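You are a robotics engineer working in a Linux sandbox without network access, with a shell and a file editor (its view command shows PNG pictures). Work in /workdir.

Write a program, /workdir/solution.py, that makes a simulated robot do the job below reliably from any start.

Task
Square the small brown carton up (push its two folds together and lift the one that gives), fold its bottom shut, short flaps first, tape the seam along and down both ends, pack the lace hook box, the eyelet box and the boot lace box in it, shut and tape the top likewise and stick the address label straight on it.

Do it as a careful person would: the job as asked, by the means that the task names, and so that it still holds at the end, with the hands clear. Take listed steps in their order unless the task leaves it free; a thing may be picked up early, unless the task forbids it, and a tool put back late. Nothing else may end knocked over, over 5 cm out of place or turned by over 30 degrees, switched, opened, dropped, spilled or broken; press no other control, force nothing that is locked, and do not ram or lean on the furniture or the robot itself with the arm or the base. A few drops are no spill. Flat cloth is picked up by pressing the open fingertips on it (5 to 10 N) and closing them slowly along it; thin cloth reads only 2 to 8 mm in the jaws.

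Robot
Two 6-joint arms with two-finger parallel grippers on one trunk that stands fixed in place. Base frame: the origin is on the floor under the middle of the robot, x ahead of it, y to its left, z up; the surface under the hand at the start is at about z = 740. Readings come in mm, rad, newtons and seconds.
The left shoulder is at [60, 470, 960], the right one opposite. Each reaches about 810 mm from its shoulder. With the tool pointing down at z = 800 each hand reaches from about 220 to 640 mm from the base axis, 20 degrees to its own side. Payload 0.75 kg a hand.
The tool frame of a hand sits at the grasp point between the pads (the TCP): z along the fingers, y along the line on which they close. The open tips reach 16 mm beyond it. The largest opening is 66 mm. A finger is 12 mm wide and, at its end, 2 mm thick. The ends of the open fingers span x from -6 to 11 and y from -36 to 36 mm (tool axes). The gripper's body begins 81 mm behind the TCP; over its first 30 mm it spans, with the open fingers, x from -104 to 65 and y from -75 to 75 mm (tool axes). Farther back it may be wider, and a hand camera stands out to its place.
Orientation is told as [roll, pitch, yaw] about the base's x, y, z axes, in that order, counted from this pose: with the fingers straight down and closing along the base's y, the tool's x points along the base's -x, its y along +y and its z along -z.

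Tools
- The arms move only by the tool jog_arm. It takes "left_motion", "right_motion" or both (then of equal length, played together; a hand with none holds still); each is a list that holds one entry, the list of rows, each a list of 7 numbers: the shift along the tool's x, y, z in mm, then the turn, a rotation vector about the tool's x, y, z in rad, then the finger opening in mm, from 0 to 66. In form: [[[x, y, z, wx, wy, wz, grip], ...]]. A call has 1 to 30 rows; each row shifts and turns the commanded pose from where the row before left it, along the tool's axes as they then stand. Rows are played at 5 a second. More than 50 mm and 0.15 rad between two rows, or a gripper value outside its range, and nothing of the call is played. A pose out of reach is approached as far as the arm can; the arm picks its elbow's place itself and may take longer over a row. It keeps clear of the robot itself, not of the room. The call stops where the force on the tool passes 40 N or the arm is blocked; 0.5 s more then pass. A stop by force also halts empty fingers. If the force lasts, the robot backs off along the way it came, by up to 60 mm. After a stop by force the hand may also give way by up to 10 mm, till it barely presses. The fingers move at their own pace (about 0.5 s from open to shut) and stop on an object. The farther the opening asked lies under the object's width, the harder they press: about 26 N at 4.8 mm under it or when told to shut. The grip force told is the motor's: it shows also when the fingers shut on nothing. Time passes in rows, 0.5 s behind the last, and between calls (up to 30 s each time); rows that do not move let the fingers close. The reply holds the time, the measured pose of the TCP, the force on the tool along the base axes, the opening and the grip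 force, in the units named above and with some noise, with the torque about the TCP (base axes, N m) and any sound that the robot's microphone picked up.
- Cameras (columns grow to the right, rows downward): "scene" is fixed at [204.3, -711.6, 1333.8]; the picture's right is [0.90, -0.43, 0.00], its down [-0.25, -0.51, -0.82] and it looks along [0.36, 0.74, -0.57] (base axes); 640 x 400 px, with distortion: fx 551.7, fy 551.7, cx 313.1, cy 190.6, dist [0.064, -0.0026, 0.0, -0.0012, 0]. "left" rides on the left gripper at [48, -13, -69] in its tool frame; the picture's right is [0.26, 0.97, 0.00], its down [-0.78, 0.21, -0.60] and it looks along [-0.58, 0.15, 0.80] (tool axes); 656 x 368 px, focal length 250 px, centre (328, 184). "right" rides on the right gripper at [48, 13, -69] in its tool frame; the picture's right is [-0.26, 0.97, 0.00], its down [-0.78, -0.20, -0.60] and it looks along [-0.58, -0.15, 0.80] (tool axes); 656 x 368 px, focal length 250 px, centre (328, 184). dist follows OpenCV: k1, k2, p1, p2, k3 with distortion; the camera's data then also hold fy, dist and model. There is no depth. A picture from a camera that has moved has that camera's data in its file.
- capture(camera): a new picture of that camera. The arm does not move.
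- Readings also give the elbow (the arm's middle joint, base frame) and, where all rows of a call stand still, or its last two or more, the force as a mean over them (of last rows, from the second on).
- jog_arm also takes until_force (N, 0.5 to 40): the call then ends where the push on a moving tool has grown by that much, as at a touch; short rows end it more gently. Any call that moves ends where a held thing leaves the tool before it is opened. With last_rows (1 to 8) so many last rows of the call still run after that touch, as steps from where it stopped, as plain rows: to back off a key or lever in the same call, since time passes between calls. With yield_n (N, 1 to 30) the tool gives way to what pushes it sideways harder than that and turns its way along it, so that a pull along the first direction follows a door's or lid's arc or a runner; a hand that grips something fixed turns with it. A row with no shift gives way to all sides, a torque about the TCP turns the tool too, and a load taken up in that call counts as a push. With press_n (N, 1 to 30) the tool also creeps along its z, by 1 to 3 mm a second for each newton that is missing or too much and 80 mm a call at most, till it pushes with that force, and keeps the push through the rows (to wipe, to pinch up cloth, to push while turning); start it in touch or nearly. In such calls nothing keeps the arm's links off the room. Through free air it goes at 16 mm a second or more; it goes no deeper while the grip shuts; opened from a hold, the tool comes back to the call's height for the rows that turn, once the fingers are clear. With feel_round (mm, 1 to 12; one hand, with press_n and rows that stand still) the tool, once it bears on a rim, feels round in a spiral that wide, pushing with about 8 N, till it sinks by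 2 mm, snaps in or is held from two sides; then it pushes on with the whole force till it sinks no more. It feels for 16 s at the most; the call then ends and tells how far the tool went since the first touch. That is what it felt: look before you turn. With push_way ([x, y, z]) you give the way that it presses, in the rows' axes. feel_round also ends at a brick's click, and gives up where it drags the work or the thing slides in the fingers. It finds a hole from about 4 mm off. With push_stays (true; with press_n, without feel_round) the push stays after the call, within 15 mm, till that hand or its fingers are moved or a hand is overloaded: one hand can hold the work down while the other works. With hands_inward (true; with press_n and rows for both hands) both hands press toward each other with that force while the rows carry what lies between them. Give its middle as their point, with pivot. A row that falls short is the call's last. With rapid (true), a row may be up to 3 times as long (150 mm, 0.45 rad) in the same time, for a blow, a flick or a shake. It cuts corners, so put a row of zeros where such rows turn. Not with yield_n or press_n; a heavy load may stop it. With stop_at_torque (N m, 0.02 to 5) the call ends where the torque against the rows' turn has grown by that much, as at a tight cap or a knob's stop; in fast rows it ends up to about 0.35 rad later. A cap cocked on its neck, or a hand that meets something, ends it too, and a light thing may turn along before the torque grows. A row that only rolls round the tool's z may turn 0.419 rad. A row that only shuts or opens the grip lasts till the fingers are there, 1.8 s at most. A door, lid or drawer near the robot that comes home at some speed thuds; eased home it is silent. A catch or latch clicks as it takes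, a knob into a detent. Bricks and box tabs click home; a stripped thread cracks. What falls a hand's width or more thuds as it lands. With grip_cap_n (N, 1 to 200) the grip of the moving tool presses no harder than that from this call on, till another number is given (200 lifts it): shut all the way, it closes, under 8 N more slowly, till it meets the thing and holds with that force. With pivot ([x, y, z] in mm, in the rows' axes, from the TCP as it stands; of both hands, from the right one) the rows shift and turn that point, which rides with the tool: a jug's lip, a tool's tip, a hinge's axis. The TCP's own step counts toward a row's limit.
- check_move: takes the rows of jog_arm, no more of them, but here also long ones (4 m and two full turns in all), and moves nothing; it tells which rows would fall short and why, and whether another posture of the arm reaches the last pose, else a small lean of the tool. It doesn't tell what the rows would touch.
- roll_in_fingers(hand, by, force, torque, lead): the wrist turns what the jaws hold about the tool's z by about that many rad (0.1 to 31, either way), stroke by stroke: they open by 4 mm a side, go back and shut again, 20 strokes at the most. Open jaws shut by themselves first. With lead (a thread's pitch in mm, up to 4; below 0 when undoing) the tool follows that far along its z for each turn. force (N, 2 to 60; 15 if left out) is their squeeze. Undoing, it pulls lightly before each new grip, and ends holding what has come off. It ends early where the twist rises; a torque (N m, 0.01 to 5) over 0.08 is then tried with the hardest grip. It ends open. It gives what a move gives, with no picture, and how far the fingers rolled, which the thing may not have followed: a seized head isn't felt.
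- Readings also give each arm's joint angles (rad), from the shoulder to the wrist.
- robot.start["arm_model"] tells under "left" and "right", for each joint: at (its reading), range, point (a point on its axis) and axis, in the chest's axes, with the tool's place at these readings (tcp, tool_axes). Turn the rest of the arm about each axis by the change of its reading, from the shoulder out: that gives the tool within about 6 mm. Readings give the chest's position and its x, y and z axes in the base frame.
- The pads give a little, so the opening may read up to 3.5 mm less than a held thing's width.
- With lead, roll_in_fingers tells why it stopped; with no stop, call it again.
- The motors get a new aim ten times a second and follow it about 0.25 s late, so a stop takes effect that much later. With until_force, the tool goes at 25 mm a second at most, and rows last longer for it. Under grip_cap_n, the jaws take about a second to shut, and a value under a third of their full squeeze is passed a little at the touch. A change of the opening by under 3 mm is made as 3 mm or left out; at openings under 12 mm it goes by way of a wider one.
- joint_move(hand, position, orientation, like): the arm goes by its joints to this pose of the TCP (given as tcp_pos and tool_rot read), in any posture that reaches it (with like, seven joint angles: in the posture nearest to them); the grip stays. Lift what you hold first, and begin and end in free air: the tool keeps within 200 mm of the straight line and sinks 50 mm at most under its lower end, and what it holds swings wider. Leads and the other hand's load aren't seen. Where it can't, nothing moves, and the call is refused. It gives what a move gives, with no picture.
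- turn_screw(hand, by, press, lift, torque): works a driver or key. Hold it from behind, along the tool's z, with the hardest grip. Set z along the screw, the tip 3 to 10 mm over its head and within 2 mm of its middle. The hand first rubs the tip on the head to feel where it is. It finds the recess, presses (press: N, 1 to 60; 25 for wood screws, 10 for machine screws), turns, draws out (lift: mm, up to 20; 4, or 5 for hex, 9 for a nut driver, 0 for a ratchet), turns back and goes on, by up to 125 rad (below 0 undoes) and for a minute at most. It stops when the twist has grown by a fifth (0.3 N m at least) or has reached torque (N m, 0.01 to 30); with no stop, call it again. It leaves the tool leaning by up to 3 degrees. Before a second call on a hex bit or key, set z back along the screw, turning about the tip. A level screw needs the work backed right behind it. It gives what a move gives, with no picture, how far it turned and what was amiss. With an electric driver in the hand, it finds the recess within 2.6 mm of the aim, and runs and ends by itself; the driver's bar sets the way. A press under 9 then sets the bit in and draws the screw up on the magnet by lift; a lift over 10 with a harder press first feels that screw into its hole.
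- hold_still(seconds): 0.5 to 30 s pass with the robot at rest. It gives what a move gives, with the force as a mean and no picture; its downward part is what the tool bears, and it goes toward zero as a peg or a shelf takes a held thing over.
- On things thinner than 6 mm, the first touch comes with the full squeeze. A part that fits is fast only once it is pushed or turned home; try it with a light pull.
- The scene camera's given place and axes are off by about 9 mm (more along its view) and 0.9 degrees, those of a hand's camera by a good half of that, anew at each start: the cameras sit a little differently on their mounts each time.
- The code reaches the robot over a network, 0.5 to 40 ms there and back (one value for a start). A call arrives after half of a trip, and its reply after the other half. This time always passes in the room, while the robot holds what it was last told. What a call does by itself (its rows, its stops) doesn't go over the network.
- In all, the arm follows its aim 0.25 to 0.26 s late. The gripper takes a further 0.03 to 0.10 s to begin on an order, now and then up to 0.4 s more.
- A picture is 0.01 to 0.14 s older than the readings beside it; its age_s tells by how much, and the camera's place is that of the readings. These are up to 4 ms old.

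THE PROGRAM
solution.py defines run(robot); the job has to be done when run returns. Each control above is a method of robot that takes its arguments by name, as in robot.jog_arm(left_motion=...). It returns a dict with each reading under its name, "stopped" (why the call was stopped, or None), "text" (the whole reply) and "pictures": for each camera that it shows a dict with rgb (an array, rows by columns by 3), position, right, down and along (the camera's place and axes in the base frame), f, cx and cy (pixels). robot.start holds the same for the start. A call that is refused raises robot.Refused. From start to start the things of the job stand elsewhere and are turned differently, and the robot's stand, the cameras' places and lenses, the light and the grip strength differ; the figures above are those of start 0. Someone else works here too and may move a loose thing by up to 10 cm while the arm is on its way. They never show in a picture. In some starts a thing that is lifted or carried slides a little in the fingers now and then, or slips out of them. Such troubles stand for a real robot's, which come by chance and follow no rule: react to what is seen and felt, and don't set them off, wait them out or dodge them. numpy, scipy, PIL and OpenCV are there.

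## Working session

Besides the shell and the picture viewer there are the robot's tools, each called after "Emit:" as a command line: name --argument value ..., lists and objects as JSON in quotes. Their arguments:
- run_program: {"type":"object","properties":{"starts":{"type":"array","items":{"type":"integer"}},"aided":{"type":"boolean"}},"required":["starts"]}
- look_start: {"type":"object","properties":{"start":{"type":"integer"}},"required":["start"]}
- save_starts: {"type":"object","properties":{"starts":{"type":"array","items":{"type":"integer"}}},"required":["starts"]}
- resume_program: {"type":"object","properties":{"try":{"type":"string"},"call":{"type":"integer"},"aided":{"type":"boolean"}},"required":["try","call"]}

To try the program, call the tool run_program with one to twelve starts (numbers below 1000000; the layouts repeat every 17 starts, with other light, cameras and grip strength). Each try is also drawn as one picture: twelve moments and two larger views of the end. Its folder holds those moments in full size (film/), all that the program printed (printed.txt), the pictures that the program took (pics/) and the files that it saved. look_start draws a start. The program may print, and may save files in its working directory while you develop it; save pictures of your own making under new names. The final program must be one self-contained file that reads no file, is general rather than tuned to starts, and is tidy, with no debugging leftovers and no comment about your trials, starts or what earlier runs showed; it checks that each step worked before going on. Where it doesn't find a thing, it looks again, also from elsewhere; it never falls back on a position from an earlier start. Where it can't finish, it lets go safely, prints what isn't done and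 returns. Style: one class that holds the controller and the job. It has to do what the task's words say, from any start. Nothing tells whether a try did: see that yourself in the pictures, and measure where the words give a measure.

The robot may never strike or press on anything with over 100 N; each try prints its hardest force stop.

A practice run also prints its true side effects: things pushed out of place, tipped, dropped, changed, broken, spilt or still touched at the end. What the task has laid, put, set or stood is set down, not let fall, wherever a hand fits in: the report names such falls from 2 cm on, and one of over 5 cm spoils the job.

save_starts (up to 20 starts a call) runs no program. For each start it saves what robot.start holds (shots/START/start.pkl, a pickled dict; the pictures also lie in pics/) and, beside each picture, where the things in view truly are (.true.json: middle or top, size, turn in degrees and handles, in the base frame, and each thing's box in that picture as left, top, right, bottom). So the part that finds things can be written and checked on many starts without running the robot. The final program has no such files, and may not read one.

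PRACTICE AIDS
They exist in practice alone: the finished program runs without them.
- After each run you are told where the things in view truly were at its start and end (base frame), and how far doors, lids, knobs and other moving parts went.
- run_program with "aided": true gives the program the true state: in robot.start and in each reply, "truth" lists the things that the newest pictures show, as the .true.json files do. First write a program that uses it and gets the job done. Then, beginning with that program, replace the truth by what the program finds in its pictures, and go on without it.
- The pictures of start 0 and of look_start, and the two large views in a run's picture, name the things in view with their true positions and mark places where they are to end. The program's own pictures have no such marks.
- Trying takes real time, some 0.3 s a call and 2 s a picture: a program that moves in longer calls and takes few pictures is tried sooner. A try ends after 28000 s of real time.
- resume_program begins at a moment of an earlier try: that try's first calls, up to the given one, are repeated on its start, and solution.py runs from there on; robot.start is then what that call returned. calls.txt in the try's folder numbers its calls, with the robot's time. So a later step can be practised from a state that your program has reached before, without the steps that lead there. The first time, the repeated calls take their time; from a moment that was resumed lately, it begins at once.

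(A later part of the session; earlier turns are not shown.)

```bash
cd /workdir && cat src/60_shut.py
```

```text
    # ---------------------------------------------------------------------------------------------------- flaps

    def by_carton(self, along, across, up=0):
        """A point by the standing carton: from the middle of its upper creases toward its far end, left and up."""
        carton = self.things['carton']
        x, y, yaw, corner = carton.at[:4]
        return np.r_[x, y, carton.rim + up] + along * level(yaw) + across * level(yaw + corner)

    def on_flap(self, flap, angle, radius, axes, aside=0, gap=0):
        """The pose with the fingertips on the outside of a flap (right, far, left, near) that is folded this far."""
        inward = level(self.things['carton'].at[2] + 90 + 90 * flap)
        crease = self.by_carton(*((0, -SHORT), (LONG, 0), (0, SHORT), (-LONG, 0))[flap], -CARD * (flap % 2))
        face = blend(-inward, Z, angle)
        gap += CARD + 5 * abs(axes[:, 0] @ face)
        return tip_at(crease + aside * np.cross(inward, Z) + radius * blend(Z, inward, angle) + gap * face, axes)

    def pushing(self, flap, angle, dips, roll, aside=0, gap=0):
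        """The pose of a hand that folds a flap from behind; it dips more steeply as the flap goes down."""
        axes = pointing(self.things['carton'].at[2] + 90 + 90 * flap, np.interp(angle, (0, 90), dips), roll)
        return self.on_flap(flap, angle, np.interp(angle, (0, 90), (52, 47)), axes, aside, gap)

    def face_flaps(self, pushers, opening):
        """Bring each hand behind its flap; gives for each its pose as a function of the flap's angle."""
        poses = {}
        for hand, (flap, aside, *choices) in pushers.items():
            first = min(self.things['carton'].at[4 + flap], 0)

            def way(dips, roll):
                behind = self.pushing(flap, first, dips, roll, aside, 30)
                return [shifted(behind, 40 * Z), behind] + [self.pushing(flap, a, dips, roll, aside) for a in (0, 50, 100)]

            dips, roll = self.prepare(hand, ((choice, way(*choice)) for choice in product(*choices)), ['carton'], opening)
            poses[hand] = partial(self.pushing, flap, dips=dips, roll=roll, aside=aside)
        self.move(**{hand: poses[hand](min(self.things['carton'].at[4 + pushers[hand][0]], 0), gap=12) for hand in poses})
        self.settle(*poses)
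        return poses

    def fold_both(self, poses, left, right):
        """Fold two flaps at once, each from one angle to another."""
        count = int(max(np.ptp(left), np.ptp(right)) / 5) + 2
        self.play(left=[poses['left'](a) for a in np.linspace(*left, count)],
                  right=[poses['right'](a) for a in np.linspace(*right, count)])

    def start_short_flaps(self):
        """Fold both short flaps in at once, since one hand alone would only push the empty carton away."""
        poses = self.face_flaps(SHORT_PUSHERS, 40)
        self.fold_both(poses, (0, 95), (0, 95))
        self.wait(3)
        self.fold_both(poses, (95, 35), (95, 35))
        self.things['carton'].at[[5, 7]] = 50
        for hand in SIDE:
            self.withdraw(hand, 70)
            self.park(hand)
        self.inspect('carton', 'right', 'left')
        if min(self.things['carton'].at[[5, 7]]) < 20:
            raise RuntimeError('a short flap still stands')

    def crease_short_flap(self, flap):
        """Fold a short flap in and squeeze it toward its wall, so far that it springs back only to level."""
        carton = self.things['carton']

        def pose(side, opening, inside, up):
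            point = self.by_carton((2 - flap) * (LONG - inside + opening / 2), 20 * side, up - CARD)
            return tip_at(point, pointing(carton.at[2] + 90 * side, 83))

        ways = ((side, [pose(side, *station) for station in [(12, -34, 85), *CREASING]]) for side in (1, -1))
        side = self.prepare('right', ways, ['carton'], 12)
        self.move(right=pose(side, *CREASING[0]))
        self.settle('right')
        for station in CREASING[1:]:
            self.arm['right'].grip = float(station[0])
            self.move(5, right=pose(side, *station))
        self.fingers('right', 19)
        squeeze = self.wait(15)['right_grasp_force']
        self.fingers('right', 66)
        self.nudge('right', 40 * Z, 6)
        self.nudge('right', 90 * Z)
        if squeeze < 0.7:
            raise RuntimeError('the fingers missed the short flap')
        carton.at[4 + flap] = 90

    def crease_short_flaps(self):
        for flap, hands in ((1, ['right']), (3, SIDE)):
            self.crease_short_flap(flap)
            self.inspect('carton', *hands)

    def holding(self, along, across, up, heading, force=0):
        """The pose of the open left fingertips on the shut long flaps."""
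        axes = pointing(self.things['carton'].at[2] - 90 + heading, 35)
        return (*tip_at(self.by_carton(along, across, up), axes, FINGERTIP + 5 * X), -force * Z)

    def shut_long_flaps(self):
        """Fold the long flaps down, and leave the left hand on them with a fingertip on each."""
        carton = self.things['carton']
        poses = self.face_flaps(LONG_PUSHERS, 50)
        self.fold_both(poses, (0, 35), (0, 35))
        if max(np.linalg.norm(self.miss(hand)) for hand in SIDE) > 19:
            self.fold_both(poses, (35, -10), (35, -10))
            self.caught = True
            raise RuntimeError('a long flap catches on a short one')
        for left, right in (((35, 20), (35, 70)), ((20, 15), (70, 100)), ((15, 98), (100, 100))):
            self.fold_both(poses, left, right)
        self.arm['left'].grip = 66.0
        self.move(8, left=self.holding(-30, 14, 0, -22))
        self.move(5, left=self.holding(*ON_SEAM))
        self.move(5, 4, left=self.holding(*ON_SEAM, 20))
        carton.at[4:8] = 90
        self.withdraw('right', 100)
        views = [self.peek('right', self.by_carton(0, 0, -40), carton.at[2] + 45, 45, 330), self.snap('scene')]
        seen = self.recognise('carton', views, carton.at)
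        carton.at[6] = 90
        if not seen or self.flaps_open():
            raise RuntimeError('the long flaps are not held shut')

    # --------------------------------------------------------------------------------------------------- taping

    def place_of(self, name):
        at = self.things[name].at
        return np.r_[at[:2], at[3]], yawed(at[2])

    def take_up(self, hand, name, grip, weight=0):
        """Note that the hand now holds a thing; grip is the tool's pose in the thing's axes."""
        arm = self.arm[hand]
        arm.held, arm.grasp = (name, self.things.pop(name)), grip
        thing = arm.held[1]
        points = (dots((thing.bulk or thing.shape)(np.zeros(4))) - grip[0]) @ grip[1]
        points = points[np.linalg.norm(points, axis=1) > 30]
        arm.spheres = np.c_[points, np.full(len(points), 3)][::len(points) // 150 + 1]
        arm.loads = [((GUN_ROLL - grip[0]) @ grip[1], weight * Z)]

    def put_down(self, hand):
        """Note that the hand holds its thing no longer; gives the thing."""
        arm = self.arm[hand]
        (name, thing), arm.held = arm.held, None
        arm.spheres, arm.loads, arm.tip = np.zeros((0, 4)), [], FINGERTIP
        self.things[name] = thing
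        return thing

    def gun_way(self, back):
        """How the right hand comes down on the lying gun and goes on till its body pushes the handle's end."""
        place, offsets = self.place_of('tape gun'), ([-back, 0, 75], [-8, 0, 12], [-4, 0, 0], [18, 0, 0], [10, 0, 90])
        return [absolute(place, (GUN_GRIP + off, pointing(0, 35))) for off in offsets]

    def fetch_gun(self):
        """Take the gun so that the handle's end comes to bear under the gripper's body when it is lifted."""
        arm = self.arm['right']
        _, near, astride, pushed, above = self.reach_for('right', 'tape gun', self.gun_way, [(24,), (14,), (6,)], 54)
        self.move(right=near)
        self.settle('right')
        self.move(5, right=astride)
        self.move(5, right=pushed)
        ahead = self.place_of('tape gun')[1][:, 0]
        self.nudge('right', (self.miss('right') @ ahead - 7.5) * ahead, 3)
        self.settle('right', within=1)
        if not 16 < self.fingers('right', 0) < 28:
            raise RuntimeError("the fingers missed the gun's handle")
        if self.gun_home is None:
            self.gun_home = self.things['tape gun'].at
        self.take_up('right', 'tape gun', GUN_GRASP, GUN_WEIGHT)
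        arm.tip, self.aside = (GUN_ROLLER - GUN_GRIP) @ arm.grasp[1], 0
        self.move(12, right=above)

    def rolling(self, along, up, pitch, load=0, press=0):
        """The pose that has the gun's roller at this place on the seam's line, with the gun's nose down by pitch.

        Load 1 is a firm push toward the far end, press a force downward; the hand turns against the twist that
        they give the gun in the fingers.
        """
        yaw, lever = self.things['carton'].at[2], spin(1, np.radians(pitch)) @ UPRIGHT @ (GUN_ROLLER - GUN_GRIP)
        twist = GUN_TWIST * (load + press / GUN_PUSH * lever[0] / lever[2])
        axes = yawed(yaw) @ spin(1, np.radians(pitch - twist)) @ UPRIGHT @ GUN_GRASP[1]
        roller = self.by_carton(along, self.aside, CARD + up)
        return roller - yawed(yaw) @ lever, axes, GUN_PUSH * load * level(yaw) - press * Z

    def far_way(self, pitch, up):
        """The gun's way from behind the carton up its far wall and onto the top."""
        stations = (WALL + 28, 10, 64), (WALL + 12, up, pitch), (WALL, -9, pitch - 6, -1), (WALL + 3, 20, 64)
        return [self.rolling(*station)[:2] for station in stations]

    def near_way(self, pitch):
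        """The gun's way along the top, down the near wall and away."""
        stations = ((82, 12, 63), (-88, 12, pitch + 3), (-WALL - 8, 16, pitch), (-WALL - 8, -20, pitch),
                    (-WALL, -52, pitch, 1), (-WALL - 12, -45, 48), (-WALL - 12, 45, 48))
        return [self.rolling(*station)[:2] for station in stations]

    def roll(self, *stations, step=6):
        for station in stations:
            self.move(step, 3, right=self.rolling(*station))

    def press_on(self, lifted, pressed, least, most):
        """Roll to the station pressed(load), ever more firmly, till tape is heard to pay out; gives that load, or 0.

        The gun may have shifted in the fingers, so the roller is also lifted and tried to either side of its aim.
        """
        rips, middle = self.heard.count('rip'), self.aside
        for load, aside in dict.fromkeys((min(max(load, least), most), aside) for load, aside in PRESSINGS):
            if self.aside != middle + aside:
                self.roll(lifted)
                self.aside = middle + aside
                self.roll(lifted)
            self.roll(pressed(load))
            if self.heard.count('rip') > rips:
                self.aside += 6 * np.sign(aside)
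                return load
        self.aside = middle
        return 0

    def roll_on_top(self, along, pitch):
        self.press_on((along, 20, pitch), lambda load: (along, 12, pitch, 0, 12 * load), 0.9, 1.1)

    def roll_on_wall(self, end, up, pitch, least):
        """Roll to this height on the far (1) or near (-1) wall; gives the load under which the tape stuck."""
        load = self.press_on((end * WALL, up, pitch), lambda load: (end * WALL, up, pitch, -end * load), least, 1.5)
        if not load:
            raise RuntimeError('the tape did not stick')
        return load

    def touch_wall(self, end, up, pitch):
        """Stick the tape to a wall; gives a load under which it goes on sticking."""
        load = max(self.roll_on_wall(end, up, pitch, 0.45) + 0.15, 0.9)
        self.roll((end * WALL, up, pitch, -end * load))
        return load

    def start_tape(self):
        """Roll the tape up the far wall and onto the top."""
        carton = self.things['carton']
        ways = ((far, self.far_way(*far) + self.near_way(near)) for far in FAR_STARTS for near in NEAR_PITCHES)
        pitch, up = self.prepare('right', ways, ['carton', 'left'], enough=8)
        self.move(12, right=self.rolling(WALL + 12, up, pitch))
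        self.settle('right')
        self.heard = ''
        self.roll_on_wall(1, -9, pitch - 6, self.touch_wall(1, up, pitch))
        along = level(carton.at[2])
        carton.at[:2] += along[:2] * np.clip(self.miss('right') @ along, -15, 0)
        self.roll((WALL + 4, -9, pitch - 6), (WALL + 4, 20, 64), (82, 20, 63), step=8)
        self.roll_on_top(82, 63)
        if self.miss('right')[2] < -13:
            raise RuntimeError('the roller did not get onto the top')

    def round_near_edge(self, pitch):
        """Take the roller over the top's near edge; it stays high if the carton has been drawn along."""
        carton = self.things['carton']
        for _ in range(3):
            self.roll((-WALL - 8, 14, pitch), (-WALL - 8, -6, pitch))
            if self.miss('right')[2] < 9:
                return self.roll((-WALL - 6, -20, pitch))
            self.roll((-WALL - 8, 12, pitch))
            carton.at[:2] -= 12 * level(carton.at[2])[:2]
        raise RuntimeError('the roller did not get past the edge')

    def finish_tape(self):
        """With the left hand moved aside, roll the tape along the seam and down the near wall, and cut it there."""
        for station in ((-35, 2, 14, -25), (-28, 65, 20, -18), (0, 55, 20, 0)):
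            self.move(12, left=self.holding(*station))
        self.move(6, left=self.holding(*BY_SEAM, 13))
        ways = ((pitch, self.near_way(pitch)) for pitch in NEAR_PITCHES)
        pitch = self.choose('right', ways, ['carton', 'left'], enough=6).choice or NEAR_PITCHES[-1]
        for along in (40, -3, -45, -88):
            self.roll_on_top(along, np.interp(along, (-88, -20, 82), (pitch + 3, 52, 63)))
        self.roll((-92, 16, pitch + 1))
        self.move(6, 3, left=self.holding(*BY_SEAM, 20))
        self.round_near_edge(pitch)
        load = self.touch_wall(-1, -22, pitch)
        self.torn = 'snap' in self.heard
        load = self.roll_on_wall(-1, -52, pitch, load)
        for tipped in (50, 58, 66):
            if self.heard.rfind('rip') > self.heard.rfind('snap'):
                self.roll((-WALL, -52, tipped, load), step=5)
        self.roll((-WALL - 12, -45, 48), (-WALL - 12, 45, 48), step=12)
        self.move(6, left=self.holding(0, 55, 12, 0))
        self.withdraw('left')

    def return_gun(self):
        """Lay the gun down where it was first taken from."""
        at = self.gun_home
        rest = absolute((np.r_[at[:2], at[3]], yawed(at[2])), GUN_GRASP)
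        self.travel('right', self.choose('right', [(None, [shifted(rest, 90 * Z), rest])], ['table']).start)
        self.set_down('right', rest, 24)
        self.put_down('right').at, self.gun_home = at, None
        self.fingers('right', 54)
        self.move(10, right=shifted(rest, yawed(at[2]) @ [-8, 0, 12]))
        self.move(right=shifted(rest, yawed(at[2]) @ [-10, 0, 85]))

    def taped(self):
        """Whether the flaps are shut and tape shows along the seam and down the ends, wherever a camera faces them."""
        views = self.inspect('carton', 'right', 'left', dip=35)
        yaw = self.things['carton'].at[2]
        stations = [(along, CARD, Z) for along in range(-90, 91, 45)]
        stations += [(end * (LONG + CARD), -down, end * level(yaw)) for end in (1, -1) for down in (10, 28)]
        for along, up, normal in stations:
            points, contrasts = np.array([self.by_carton(along, across, up) for across in (-8, 8, -52, -44, 44, 52)]), []
            for view in views:
                lens = self.lens(view)
                pixels = self.project(view, lens, points).T[::-1]
                if unit(lens[0] - points[0]) @ normal > 0.4 and map_coordinates(view.bright, pixels, order=1).min() > 35:
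                    amber = map_coordinates(cv2.blur(view.chroma[..., 0] - view.chroma[..., 1], (3, 3)), pixels, order=1)
                    contrasts.append(amber[:2].min() - np.median(amber[2:]))
            if max(contrasts, default=1) < 0.15:
                return False
        return not self.flaps_open()

    def flaps_open(self):
        return min(self.things['carton'].at[[4, 6]]) < 75

    def shut_and_tape(self):
        """Shut the flaps on top and tape them, as far as that is still to do."""
        if self.flaps_open() or self.torn or not self.taped():
            self.inspect('tape gun', 'right', dip=70, distance=330)
            if self.caught:
                self.crease_short_flaps()
                self.caught = False
            self.shut_long_flaps()
            self.fetch_gun()
            self.start_tape()
            self.finish_tape()
            self.return_gun()
            self.park('left')
            if self.torn or not self.taped():
                raise RuntimeError('the tape does not run along the seam and down both ends in one piece')
        elif self.gun_home is not None:
            self.inspect('tape gun', 'right', dip=70, distance=330)
            self.fetch_gun()
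            self.return_gun()

    # ---------------------------------------------------------------------------------------------- turning over

    def clamping(self, hand, spot, roll, part, lift, gap=0, force=0):
        """The pose of a hand on its long wall, when this part of the carton's half turn to the spot is done."""
        at = self.things['carton'].at
        yaw = at[2] + (spot[2] - at[2]) * part - 12 * np.sin(np.pi * part)
        inward = level(yaw + 90 * SIDE[hand])
        turned = turn(180 * part * level(yaw - 90))
        low = (brick((-LONG - CARD, 0, -FLAP - 36), (LONG + CARD, 0, 68.5)) @ (turned @ yawed(yaw)).T)[:, 2].min()
        middle = np.r_[at[:2] + (spot[:2] - at[:2]) * part, TABLE - low + lift]
        if hand == 'left':
            axes = pointing(yaw - 90, 10, roll)
        else:
            up = turn(roll * inward) @ turned[:, 2]
            axes = frame(blend(inward, -up, 10 - 20 * part), up)
        return (*tip_at(middle - inward * (SHORT + CARD + gap + 5 * abs(axes[:, 0] @ inward)), axes), force * inward)

    def turning_ways(self, spot, part=1):
        """For each hand, its opening and the ways in which it could do this part of the half turn."""
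        def way(hand, roll):
            pose = partial(self.clamping, hand, spot, roll)
            turning = [pose(t, 22) for t in np.linspace(0, part, int(8 * part) + 1)]
            return [shifted(pose(0, 0, 25), 60 * Z), pose(0, 0, 25), *turning] + [pose(1, 0, 20)] * (part == 1)

        return [(hand, opening, [(roll, way(hand, roll)) for roll in rolls])
                for hand, opening, rolls in (('right', 56, CLAMP_ROLLS), ('left', 0, [0]))]

    def turn_over(self):
        """Clamp the carton between both hands and turn it end over end; the shut left fingers are its pivot."""
        spot = self.free_spot((*self.things['carton'].at[:2], TURNED_YAW), upright_carton, self.turning_ways)
        pose = {hand: partial(self.clamping, hand, spot, self.prepare(hand, ways, ['carton'], opening))
                for hand, opening, ways in self.turning_ways(spot)}

        def both(*where):
            return {hand: pose[hand](*where) for hand in SIDE}

        self.move(**both(0, 0, 25))
        self.settle(*SIDE)
        self.move(8, **both(0, 0, 1))
        self.move(8, 4, **both(0, 0, 0, 18))
        self.move(5, **both(0, 22, 0, 18))
        self.play(**{hand: [pose[hand](t, 22, 0, 18) for t in np.linspace(0, 1, 46)] for hand in SIDE})
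        self.move(4, **both(1, -1, 0, 18))
        self.move(4, 3, **both(1, -1))
        self.move(10, **both(1, 0, 20))
        self.stands(upright_carton, spot, TABLE + CARD + 2 * HIGH - 1)
        for hand in SIDE:
            self.nudge(hand, 130 * Z)
        self.inspect('carton', 'right', 'left')
```

```bash
cd /workdir && cat src/30_vision.py src/40_survey.py
```

```text
    # -------------------------------------------------------------------------------------------------- pictures

    def snap(self, camera):
        """A new picture, freed of distortion and of the camera's colour cast."""
        picture = self.robot.capture(camera=camera)['pictures'][camera]
        rgb = picture['rgb']
        place = picture['position'], np.c_[picture['right'], picture['down'], picture['along']]
        view = Record(camera=camera, f=picture['f'], centre=np.array([picture['cx'], picture['cy']]), scores={},
                      weight=1.0 if camera in SIDE else 0.35)
        if 'dist' in picture:
            matrix = np.array([[view.f, 0, picture['cx']], [0, picture['fy'], picture['cy']], [0, 0, 1]])
            rgb = cv2.undistort(rgb, matrix, np.array(picture['dist']), None, matrix * [1, view.f / picture['fy'], 1])
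        if camera in SIDE:
            p, axes = self.read_pose(camera)
            point, turned = self.nominal.setdefault(camera, (axes.T @ (place[0] - p), axes.T @ place[1]))
            view.q = self.read_joints(camera, tip_at(place[0], place[1] @ turned.T, point))
        self.nominal.setdefault(camera, place)
        smooth = cv2.GaussianBlur(rgb.astype(np.float32), (0, 0), 0.8) + 4
        view.chroma, view.bright = np.log(smooth[..., [0, 2]] / smooth[..., [1]]), smooth.max(2)
        mat = (view.chroma[..., 0] < -0.1) & (view.chroma[..., 1] < 0.05) & (view.bright > 60) & (view.bright < 250)
        known = self.mat_colour.setdefault(camera, [])
        view.white = 1.2 * np.median(view.bright[mat]) if mat.mean() > 0.03 else 190
        if mat.mean() > 0.03:
            known.append(np.median(view.chroma[mat], 0))
        view.chroma -= np.median(known, 0) if known else (-0.25, -0.2)
        return view

    def lens(self, view):
        """Where the camera truly was, and its axes."""
        mount, (p, axes) = self.mount[view.camera], self.nominal[view.camera]
        p, axes = p + mount[:3], turn(mount[3:]) @ axes
        if view.camera == 'scene':
            return p, axes
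        tcp, tool = forward(view.camera, view.q + self.arm[view.camera].offset)
        return tcp + tool @ p, tool @ axes

    @staticmethod
    def project(view, lens, points):
        local = (points - lens[0]) @ lens[1]
        return view.centre + view.f * local[..., :2] / np.maximum(local[..., 2:], 1)

    @staticmethod
    def evidence(view, colours):
        """For each pixel: 1 where it has one of the colours, -1 where it has not, 0 where the dark robot may be."""
        if colours not in view.scores:
            away = {name: np.min([np.hypot(view.chroma[..., 0] - a, view.chroma[..., 1] - b) for a, b in shades], 0)
                    for name, shades in COLOURS.items()}
            light, score = view.bright / view.white, -1

            def nearness(names):
                own, rest = ([away[name] for name in away if (name in names) == wanted] for wanted in (True, False))
                return np.clip((np.min(rest, 0) - np.min(own, 0)) / 0.25, -1, 1)

            grey = nearness({'white'})
            if set(colours) - {'white'}:
                score = nearness(set(colours) - {'white'}) * np.clip((view.bright - 32) / 22, 0, 1)
                score *= np.where(grey > 0, np.clip(10 * light - 4.5, 0, 1), 1)
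            if 'white' in colours:
                score = np.maximum(score, np.minimum(grey, np.clip((light - 0.92) / 0.2, -(len(colours) == 1), 1)))
            view.scores[colours] = score.astype(np.float32)
        return view.scores[colours]

    def outlines(self, view, lens, parts):
        """The outline of each part in the picture, and each of its corners as a mix of the part's points."""
        found = []
        for part in parts:
            depth, mix = (part - lens[0]) @ lens[1][:, 2] - 12, np.eye(len(part))
            if depth.min() < 0:
                i, j = np.nonzero((depth[:, None] >= 0) & (depth < 0))
                t = (depth[i] / (depth[i] - depth[j]))[:, None]
                mix = np.vstack([mix[depth >= 0], mix[i] * (1 - t) + mix[j] * t])
            pixels = self.project(view, lens, mix @ part).astype(np.float32)
            hull = cv2.convexHull(pixels, returnPoints=False)[:, 0] if len(mix) else []
            found.append((pixels[hull], mix[hull]))
        return found

    @staticmethod
    def silhouette(view, outlines):
        mask = np.zeros(view.bright.shape, np.uint8)
        for pixels, _ in outlines:
            if len(pixels):
                cv2.fillConvexPoly(mask, np.round(pixels * 8).astype(np.int32), 1, shift=3)
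        return mask

    def share(self, views, colours, parts):
        """Of the pixels in which the parts should show, the share that has the colours."""
        scores = np.concatenate([self.evidence(view, colours)[self.silhouette(
            view, self.outlines(view, self.lens(view), parts)) > 0] for view in views])
        return (scores > 0.3).sum() / max(20, (np.abs(scores) > 0.3).sum())

    def edges(self, view, colours, parts, reach):
        """Pair points on the silhouette's rim with the picture's edges within this many pixels of them."""
        lens, points = self.lens(view), np.vstack(parts)
        outlines, first, mixes, normals = self.outlines(view, lens, parts), 0, [np.zeros((0, len(points)))], [[0, 0]]
        for part, (pixels, mix) in zip(parts, outlines):
            for i in range(len(pixels)):
                side = pixels[i] - pixels[i - 1]
                count = int(min(np.hypot(*side) / 5 + 0.6, 70))
                t = (np.arange(count)[:, None] + 0.5) / max(count, 1)
                mixes.append(np.zeros((count, len(points))))
                mixes[-1][:, first:first + len(part)] = mix[i - 1] * (1 - t) + mix[i] * t
                normals += [np.array([side[1], -side[0]]) / (np.hypot(*side) + 1e-9)] * count
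            first += len(part)
        mix, normal = np.vstack(mixes), np.reshape(normals[1:], (-1, 2))
        pixel = self.project(view, lens, mix @ points)
        rim = map_coordinates(self.silhouette(view, outlines), (pixel + 1.8 * normal).T[::-1], order=0, cval=1) == 0
        mix, normal, pixel = mix[rim], normal[rim], pixel[rim]
        offsets = np.arange(-reach - 3, reach + 3.1, 0.5)
        line = pixel[:, None] + normal[:, None] * offsets[:, None]
        profile = map_coordinates(self.evidence(view, colours), line.T[::-1], order=1).T
        window = np.lib.stride_tricks.sliding_window_view(profile, 13, axis=1)
        inner, outer = window[..., :5].mean(2), window[..., 8:].mean(2)
        fall = np.minimum(inner, -outer)
        best = (fall - 0.25 * np.abs(offsets[6:-6]) / reach - 0.3 * np.abs(window[..., 6])).argmax(1)
        each = np.arange(len(best))
        good = fall[each, best] > 0.4
        crossing = offsets[6 + best] + 0.25 * np.clip(window[each, best, 2:11].sum(1), -4, 4)
        middle = window[:, window.shape[1] // 2]
        in_sight = good | (np.minimum(np.abs(middle[:, 1]), np.abs(middle[:, 11])) > 0.5)
        return Record(view=view, mix=mix[good], normal=normal[good], in_sight=in_sight.sum(),
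                      level=((pixel * normal).sum(1) + crossing)[good])

    def slips(self, edges, parts):
        """By how many pixels the rim of the parts lies off each edge."""
        pixels = self.project(edges.view, self.lens(edges.view), edges.mix @ np.vstack(parts))
        return (pixels * edges.normal).sum(1) - edges.level

    def align(self, views, colours, shape, guess, spread, reaches):
        """Fit a shape's parameters to the edges; gives them, and the share of the rim in sight that lies on one."""
        free, at = np.flatnonzero(spread), np.array(guess, float)
        scale = np.array(spread, float)[free]

        def residuals(values):
            at[free] = values
            parts = shape(at)
            slips = [self.slips(edges, parts) * edges.view.weight / max(1, reach / 5) for edges in paired]
            soft = np.concatenate(slips)
            return np.r_[np.sign(soft) * np.sqrt(np.log1p(soft ** 2)), 2 * (values - np.take(guess, free)) / scale]

        for reach in reaches:
            paired = [self.edges(view, colours, shape(at), reach) for view in views]
            at[free] = least_squares(residuals, at[free].copy(), x_scale=scale, diff_step=None, max_nfev=12).x
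        close = sum((np.abs(self.slips(edges, shape(at))) < 2).sum() * edges.view.weight for edges in paired)
        return at, close / max(25, sum(edges.in_sight * edges.view.weight for edges in paired))

    def climb(self, views, colours, shape, guess, spread):
        """Shift a shape's parameters step by step till it covers as much of its colours as it can."""
        lenses = [self.lens(view) for view in views]

        def cover(at):
            parts = shape(at)
            return sum(view.weight * float(np.vdot(self.evidence(view, colours), self.silhouette(
                view, self.outlines(view, lens, parts)))) for view, lens in zip(views, lenses))

        at, best = np.array(guess, float), cover(guess)
        for size in (1, 0.5, 0.25, 0.12, 0.06):
            for _ in range(8):
                before = best
                for i, sign in product(np.flatnonzero(spread), (1, -1)):
                    trial = at + np.eye(len(at))[i] * sign * size * spread[i]
                    value = cover(trial)
                    if value > best + 15 * size:
                        at, best = trial, value
                if best == before:
                    break
        return at

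    def plan_view(self, views, colours, z):
        """The evidence as it falls on a level plane over the table, in cells of 5 mm; also the cells' places."""
        cells = np.stack(np.meshgrid(np.arange(160, 720, 5.0), np.arange(-800, 520, 5.0), [z], indexing='ij'), 3)[:, :, 0]
        seen = np.array([map_coordinates(self.evidence(view, colours), self.project(
            view, self.lens(view), cells).T[::-1], order=1).T for view in views])
        return seen.sum(0) / np.maximum(np.abs(seen).sum(0), 1), cells

    def scan(self, views, thing):
        """Search the table for the place and yaw at which a thing that shows all the marking colours fits best."""
        z = min(np.vstack(thing.shape(thing.at))[:, 2].max() - 3, TABLE + 80)
        seen, cells = self.plan_view(views, thing.colours, z)
        marked = [np.maximum(self.plan_view(views, (mark,), z)[0], 0) for mark in thing.marks]
        best = -np.inf, thing.at
        for yaw in thing.yaws:
            inside = np.zeros((121, 121), np.uint8)
            for part in thing.shape(np.r_[0, 0, yaw, thing.at[3:]]):
                cv2.fillConvexPoly(inside, cv2.convexHull(np.round(part[:, 1::-1] / 5 + 60).astype(np.int32)), 1)
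            near = cv2.dilate(inside, np.ones((7, 7), np.uint8))
            match = cv2.filter2D(seen, -1, 1.5 * inside - 0.5 * near, borderType=cv2.BORDER_CONSTANT)
            for mark in marked:
                match *= np.minimum(1, cv2.filter2D(mark, -1, near / (0.15 * inside.sum())))
            if match.max() > best[0]:
                best = match.max(), np.r_[cells.reshape(-1, 3)[match.argmax(), :2], yaw, thing.at[3:]]
        return best[1]

    def measure(self, views, thing, guess):
        """Fit a thing to the views, starting from a guess; gives the fit and its support."""
        rough = np.maximum(self.climb(views, thing.colours, thing.shape, guess, thing.spread), thing.least)
        at, support = self.align(views, thing.colours, thing.shape, rough, thing.spread, (7, 4, 3))
        return np.maximum(at, thing.least), support

    def vantage(self, hand, target, azimuth, dip, distance, roll=0):
        """The pose from which the hand's camera sees the target in this direction, clear of the fingers."""
        axes = pointing(azimuth, dip, roll) @ spin(1, np.radians(14))
        return tip_at(target - distance * pointing(azimuth, dip)[:, 2], axes, np.array([48, 13 * SIDE[hand], -69]))

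    def peek(self, hand, target, azimuth, dip, distance):
        """A picture of the target from as near to this direction and distance as the arm gets."""
        changes = product((0, 15, -15, 35, -35, 60, -60, 90, -90), (0, 12, -12, 25, -25), (0, 40, -40, 90, 160),
                          (0, 30, -30, 70, -70))
        ranked = sorted(changes, key=lambda change: np.abs(change) @ [1, 1.2, 0.35, 0.5])
        self.prepare(hand, ((None, [self.vantage(hand, target, azimuth + a, dip + b, distance + c, roll)])
                            for a, b, c, roll in ranked), enough=20)
        return self.snap(hand)

    # ---------------------------------------------------------------------------------------------------- survey

    def calibration_poses(self, hand, count):
        """Joint angles, as different from each other as can be, at which the hand's camera sees the flat carton."""
        carton, obstacles, usable = self.things['carton'].at, self.obstacles(), []
        for _ in range(2500):
            target = np.r_[carton[:2], TABLE] + yawed(carton[2]) @ self.random.uniform([-70, -80, 0], [210, 80, 0])
            pose = self.vantage(hand, target, *self.random.uniform([-180, 35, 200, -180], [180, 90, 430, 180]))
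            q = inverse(hand, [pose], self.random.choice([1, -1]))
            if np.isfinite(q).all() and abs(q[0, 4]) > 0.3 and self.room(hand, q, obstacles)[0] > 25:
                usable.append(q[0])
        usable, chosen = np.array(usable), [self.arm[hand].goal]
        for _ in range(count):
            nearest = np.linalg.norm((usable[:, None] - chosen) * [2, 2, 2, 1, 1.5, 1], axis=2).min(1)
            chosen.append(usable[nearest.argmax()])
        for i in range(1, count):
            chosen[i:] = sorted(chosen[i:], key=lambda q: len(joint_line(chosen[i - 1], q)))
        return chosen[1:]

    def calibrate(self, views):
        """Find the joints' offsets and the cameras' mounts from views of the flat carton; gives the fit's support."""
        carton = self.things['carton']

        def shape(values):
            self.mount = dict(zip(self.mount, values[3:21].reshape(3, 6).copy()))
            for hand, offset in zip(SIDE, np.radians(values[21:]).reshape(2, 6)):
                arm = self.arm[hand]
                arm.goal, arm.offset = arm.goal + offset - arm.offset, offset
            return carton.shape(np.r_[values[:3], carton.at[3]])

        spread = [40, 40, 8] + [15, 15, 15, 1.5, 1.5, 1.5] + [12, 12, 12, 1, 1, 1] * 2 + [2, 1, 1, 5, 5, 5] * 2
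        values, support = self.align(views, carton.colours, shape, np.r_[carton.at[:3], np.zeros(30)], spread,
                                     (45, 30, 20, 12, 7, 4, 3))
        shape(values)
        carton.at[:3] = values[:3]
        return support

    def overview(self, hand, spread=0):
        """Pictures of a hand's half of the table, taken from a little elsewhere if a spread is given."""
        side, views = SIDE[hand], []
        for x, y in product((320, 490), [170 if hand == 'left' else -500]):
            target = np.r_[[x, y] + self.random.normal(0, spread, 2), TABLE + 30]
            views.append(self.peek(hand, target, side * self.random.normal(12, spread), 70, 370))
        return views

    def add(self, name, shape, at, marks=(), more=(), spread=(12, 12, 8, 0), yaws=range(-90, 90, 10), bulk=None):
        """Enter a thing: its shape, the parameters of that and their spread, its colours, and what it fills."""
        self.things[name] = Record(shape=shape, at=np.array(at, float), spread=spread, marks=marks, colours=marks + more,
                                   yaws=yaws, bulk=bulk, least=-np.inf)
        return self.things[name]

    def recognise(self, name, views, guess):
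        """Fit a thing to the views from this guess on, and take the fit if they bear it out."""
        thing = self.things[name]
        at, support = self.measure(views, thing, guess)
        share = self.share(views, thing.colours, thing.shape(at))
        if share > 0.6 and support > (max(0.1, 1.1 - share) if name in GOODS else 0.45):
            thing.at = at
        return thing.at is at

    def find(self, name, views, hand):
        """Search the table for a thing; if these views do not show it well, look again from elsewhere."""
        for attempt in range(4):
            if self.recognise(name, views, self.scan(views, self.things[name])):
                return
            views = self.overview(hand, 40) + (self.overview(other(hand), 40) if attempt else [])
        raise RuntimeError(f'the {name} was not found')

    def refresh(self, name, views, hand):
        """Measure a thing anew, or search for it if it has gone; gives how far it is from where it was thought."""
        thing = self.things[name]
        before = thing.at
        if not self.recognise(name, views, before):
            self.find(name, views, hand)
        return np.linalg.norm(thing.at[:2] - before[:2]) + 1.5 * abs(wrap(thing.at[2] - before[2], 180))

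    def inspect(self, name, *hands, dip=50, distance=380):
        """Measure a thing with these hands' cameras and the scene camera; gives the views."""
        middle, views = np.vstack(self.things[name].shape(self.things[name].at)).mean(0), []
        for hand in hands:
            views.append(self.peek(hand, middle, bearing(middle - shoulder(hand)), dip, distance))
            self.park(hand)
        views.append(self.snap('scene'))
        self.refresh(name, views, hands[0])
        return views

    def reach_for(self, hand, name, way, choices, opening, ignore=()):
        """Go to the start of the best way to a thing, and again as long as it is then seen elsewhere; gives the way."""
        for _ in range(4):
            choice = self.prepare(hand, ((choice, way(*choice)) for choice in choices), (name, *ignore), opening)
            goal = self.arm[hand].goal
            if self.refresh(name, [self.snap(hand)], hand) < 15 and self.arm[hand].goal is goal:
                return way(*choice)
        raise RuntimeError(f'the {name} does not stay in its place')

    def survey(self):
        """Calibrate on the flat carton, then find everything else."""
        self.add('unknown', resting([block((520, 1400, 85))]), (450, -100, 0, TABLE))
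        for camera in self.mount:
            self.snap(camera)
        for hand in SIDE:
            self.park(hand)
        carton = self.add('carton', lying_carton, (400, 0, 0, 2), ('card',), ('amber',), yaws=range(-175, 0, 5))
        for _ in range(3):
            views = [self.snap('scene')]
            self.find('carton', views, 'right')
            for hand in SIDE:
                for q in self.calibration_poses(hand, 11):
                    with suppress(RuntimeError):
                        self.travel(hand, q)
                        views.append(self.snap(hand))
                self.park(hand)
            views.append(self.snap('scene'))
            before, after = (self.measure([view], carton, carton.at)[0] for view in (views[0], views[-1]))
            if np.abs(before - after).max() < 4 and self.calibrate(views[:-1]) > 0.7:
                break
        else:
            raise RuntimeError('the cameras could not be calibrated')
        left, right = self.overview('left') + views[-1:], self.overview('right') + views[-1:]
        for name, (colour, size) in GOODS.items():
            self.add(name, resting([block(size)]), (400, 0, 0, TABLE + BOARD[2]), (colour, 'white'))
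            self.find(name, left, 'left')
        board = self.add('board', resting([block(BOARD)]), (400, 0, 0, TABLE), ('card',))
        board.at = self.measure(left, board, np.r_[self.things['eyelet box'].at[:3], TABLE])[0]
        self.add('label', resting([block(LABEL)]), (400, 0, 0, TABLE + FEEDER[2]), ('white',),
                 bulk=resting([block(LABEL), block(FEEDER, 25) - Z * FEEDER[2]]))
        self.find('label', left, 'left')
        self.add('tape gun', resting(GUN_BODY[:2]), (400, 0, 0, TABLE + 29), ('red', 'amber'), ('cloth',),
                 yaws=range(-60, 61, 10), bulk=resting(GUN_BODY))
        self.find('tape gun', right, 'right')
        del self.things['unknown']
```

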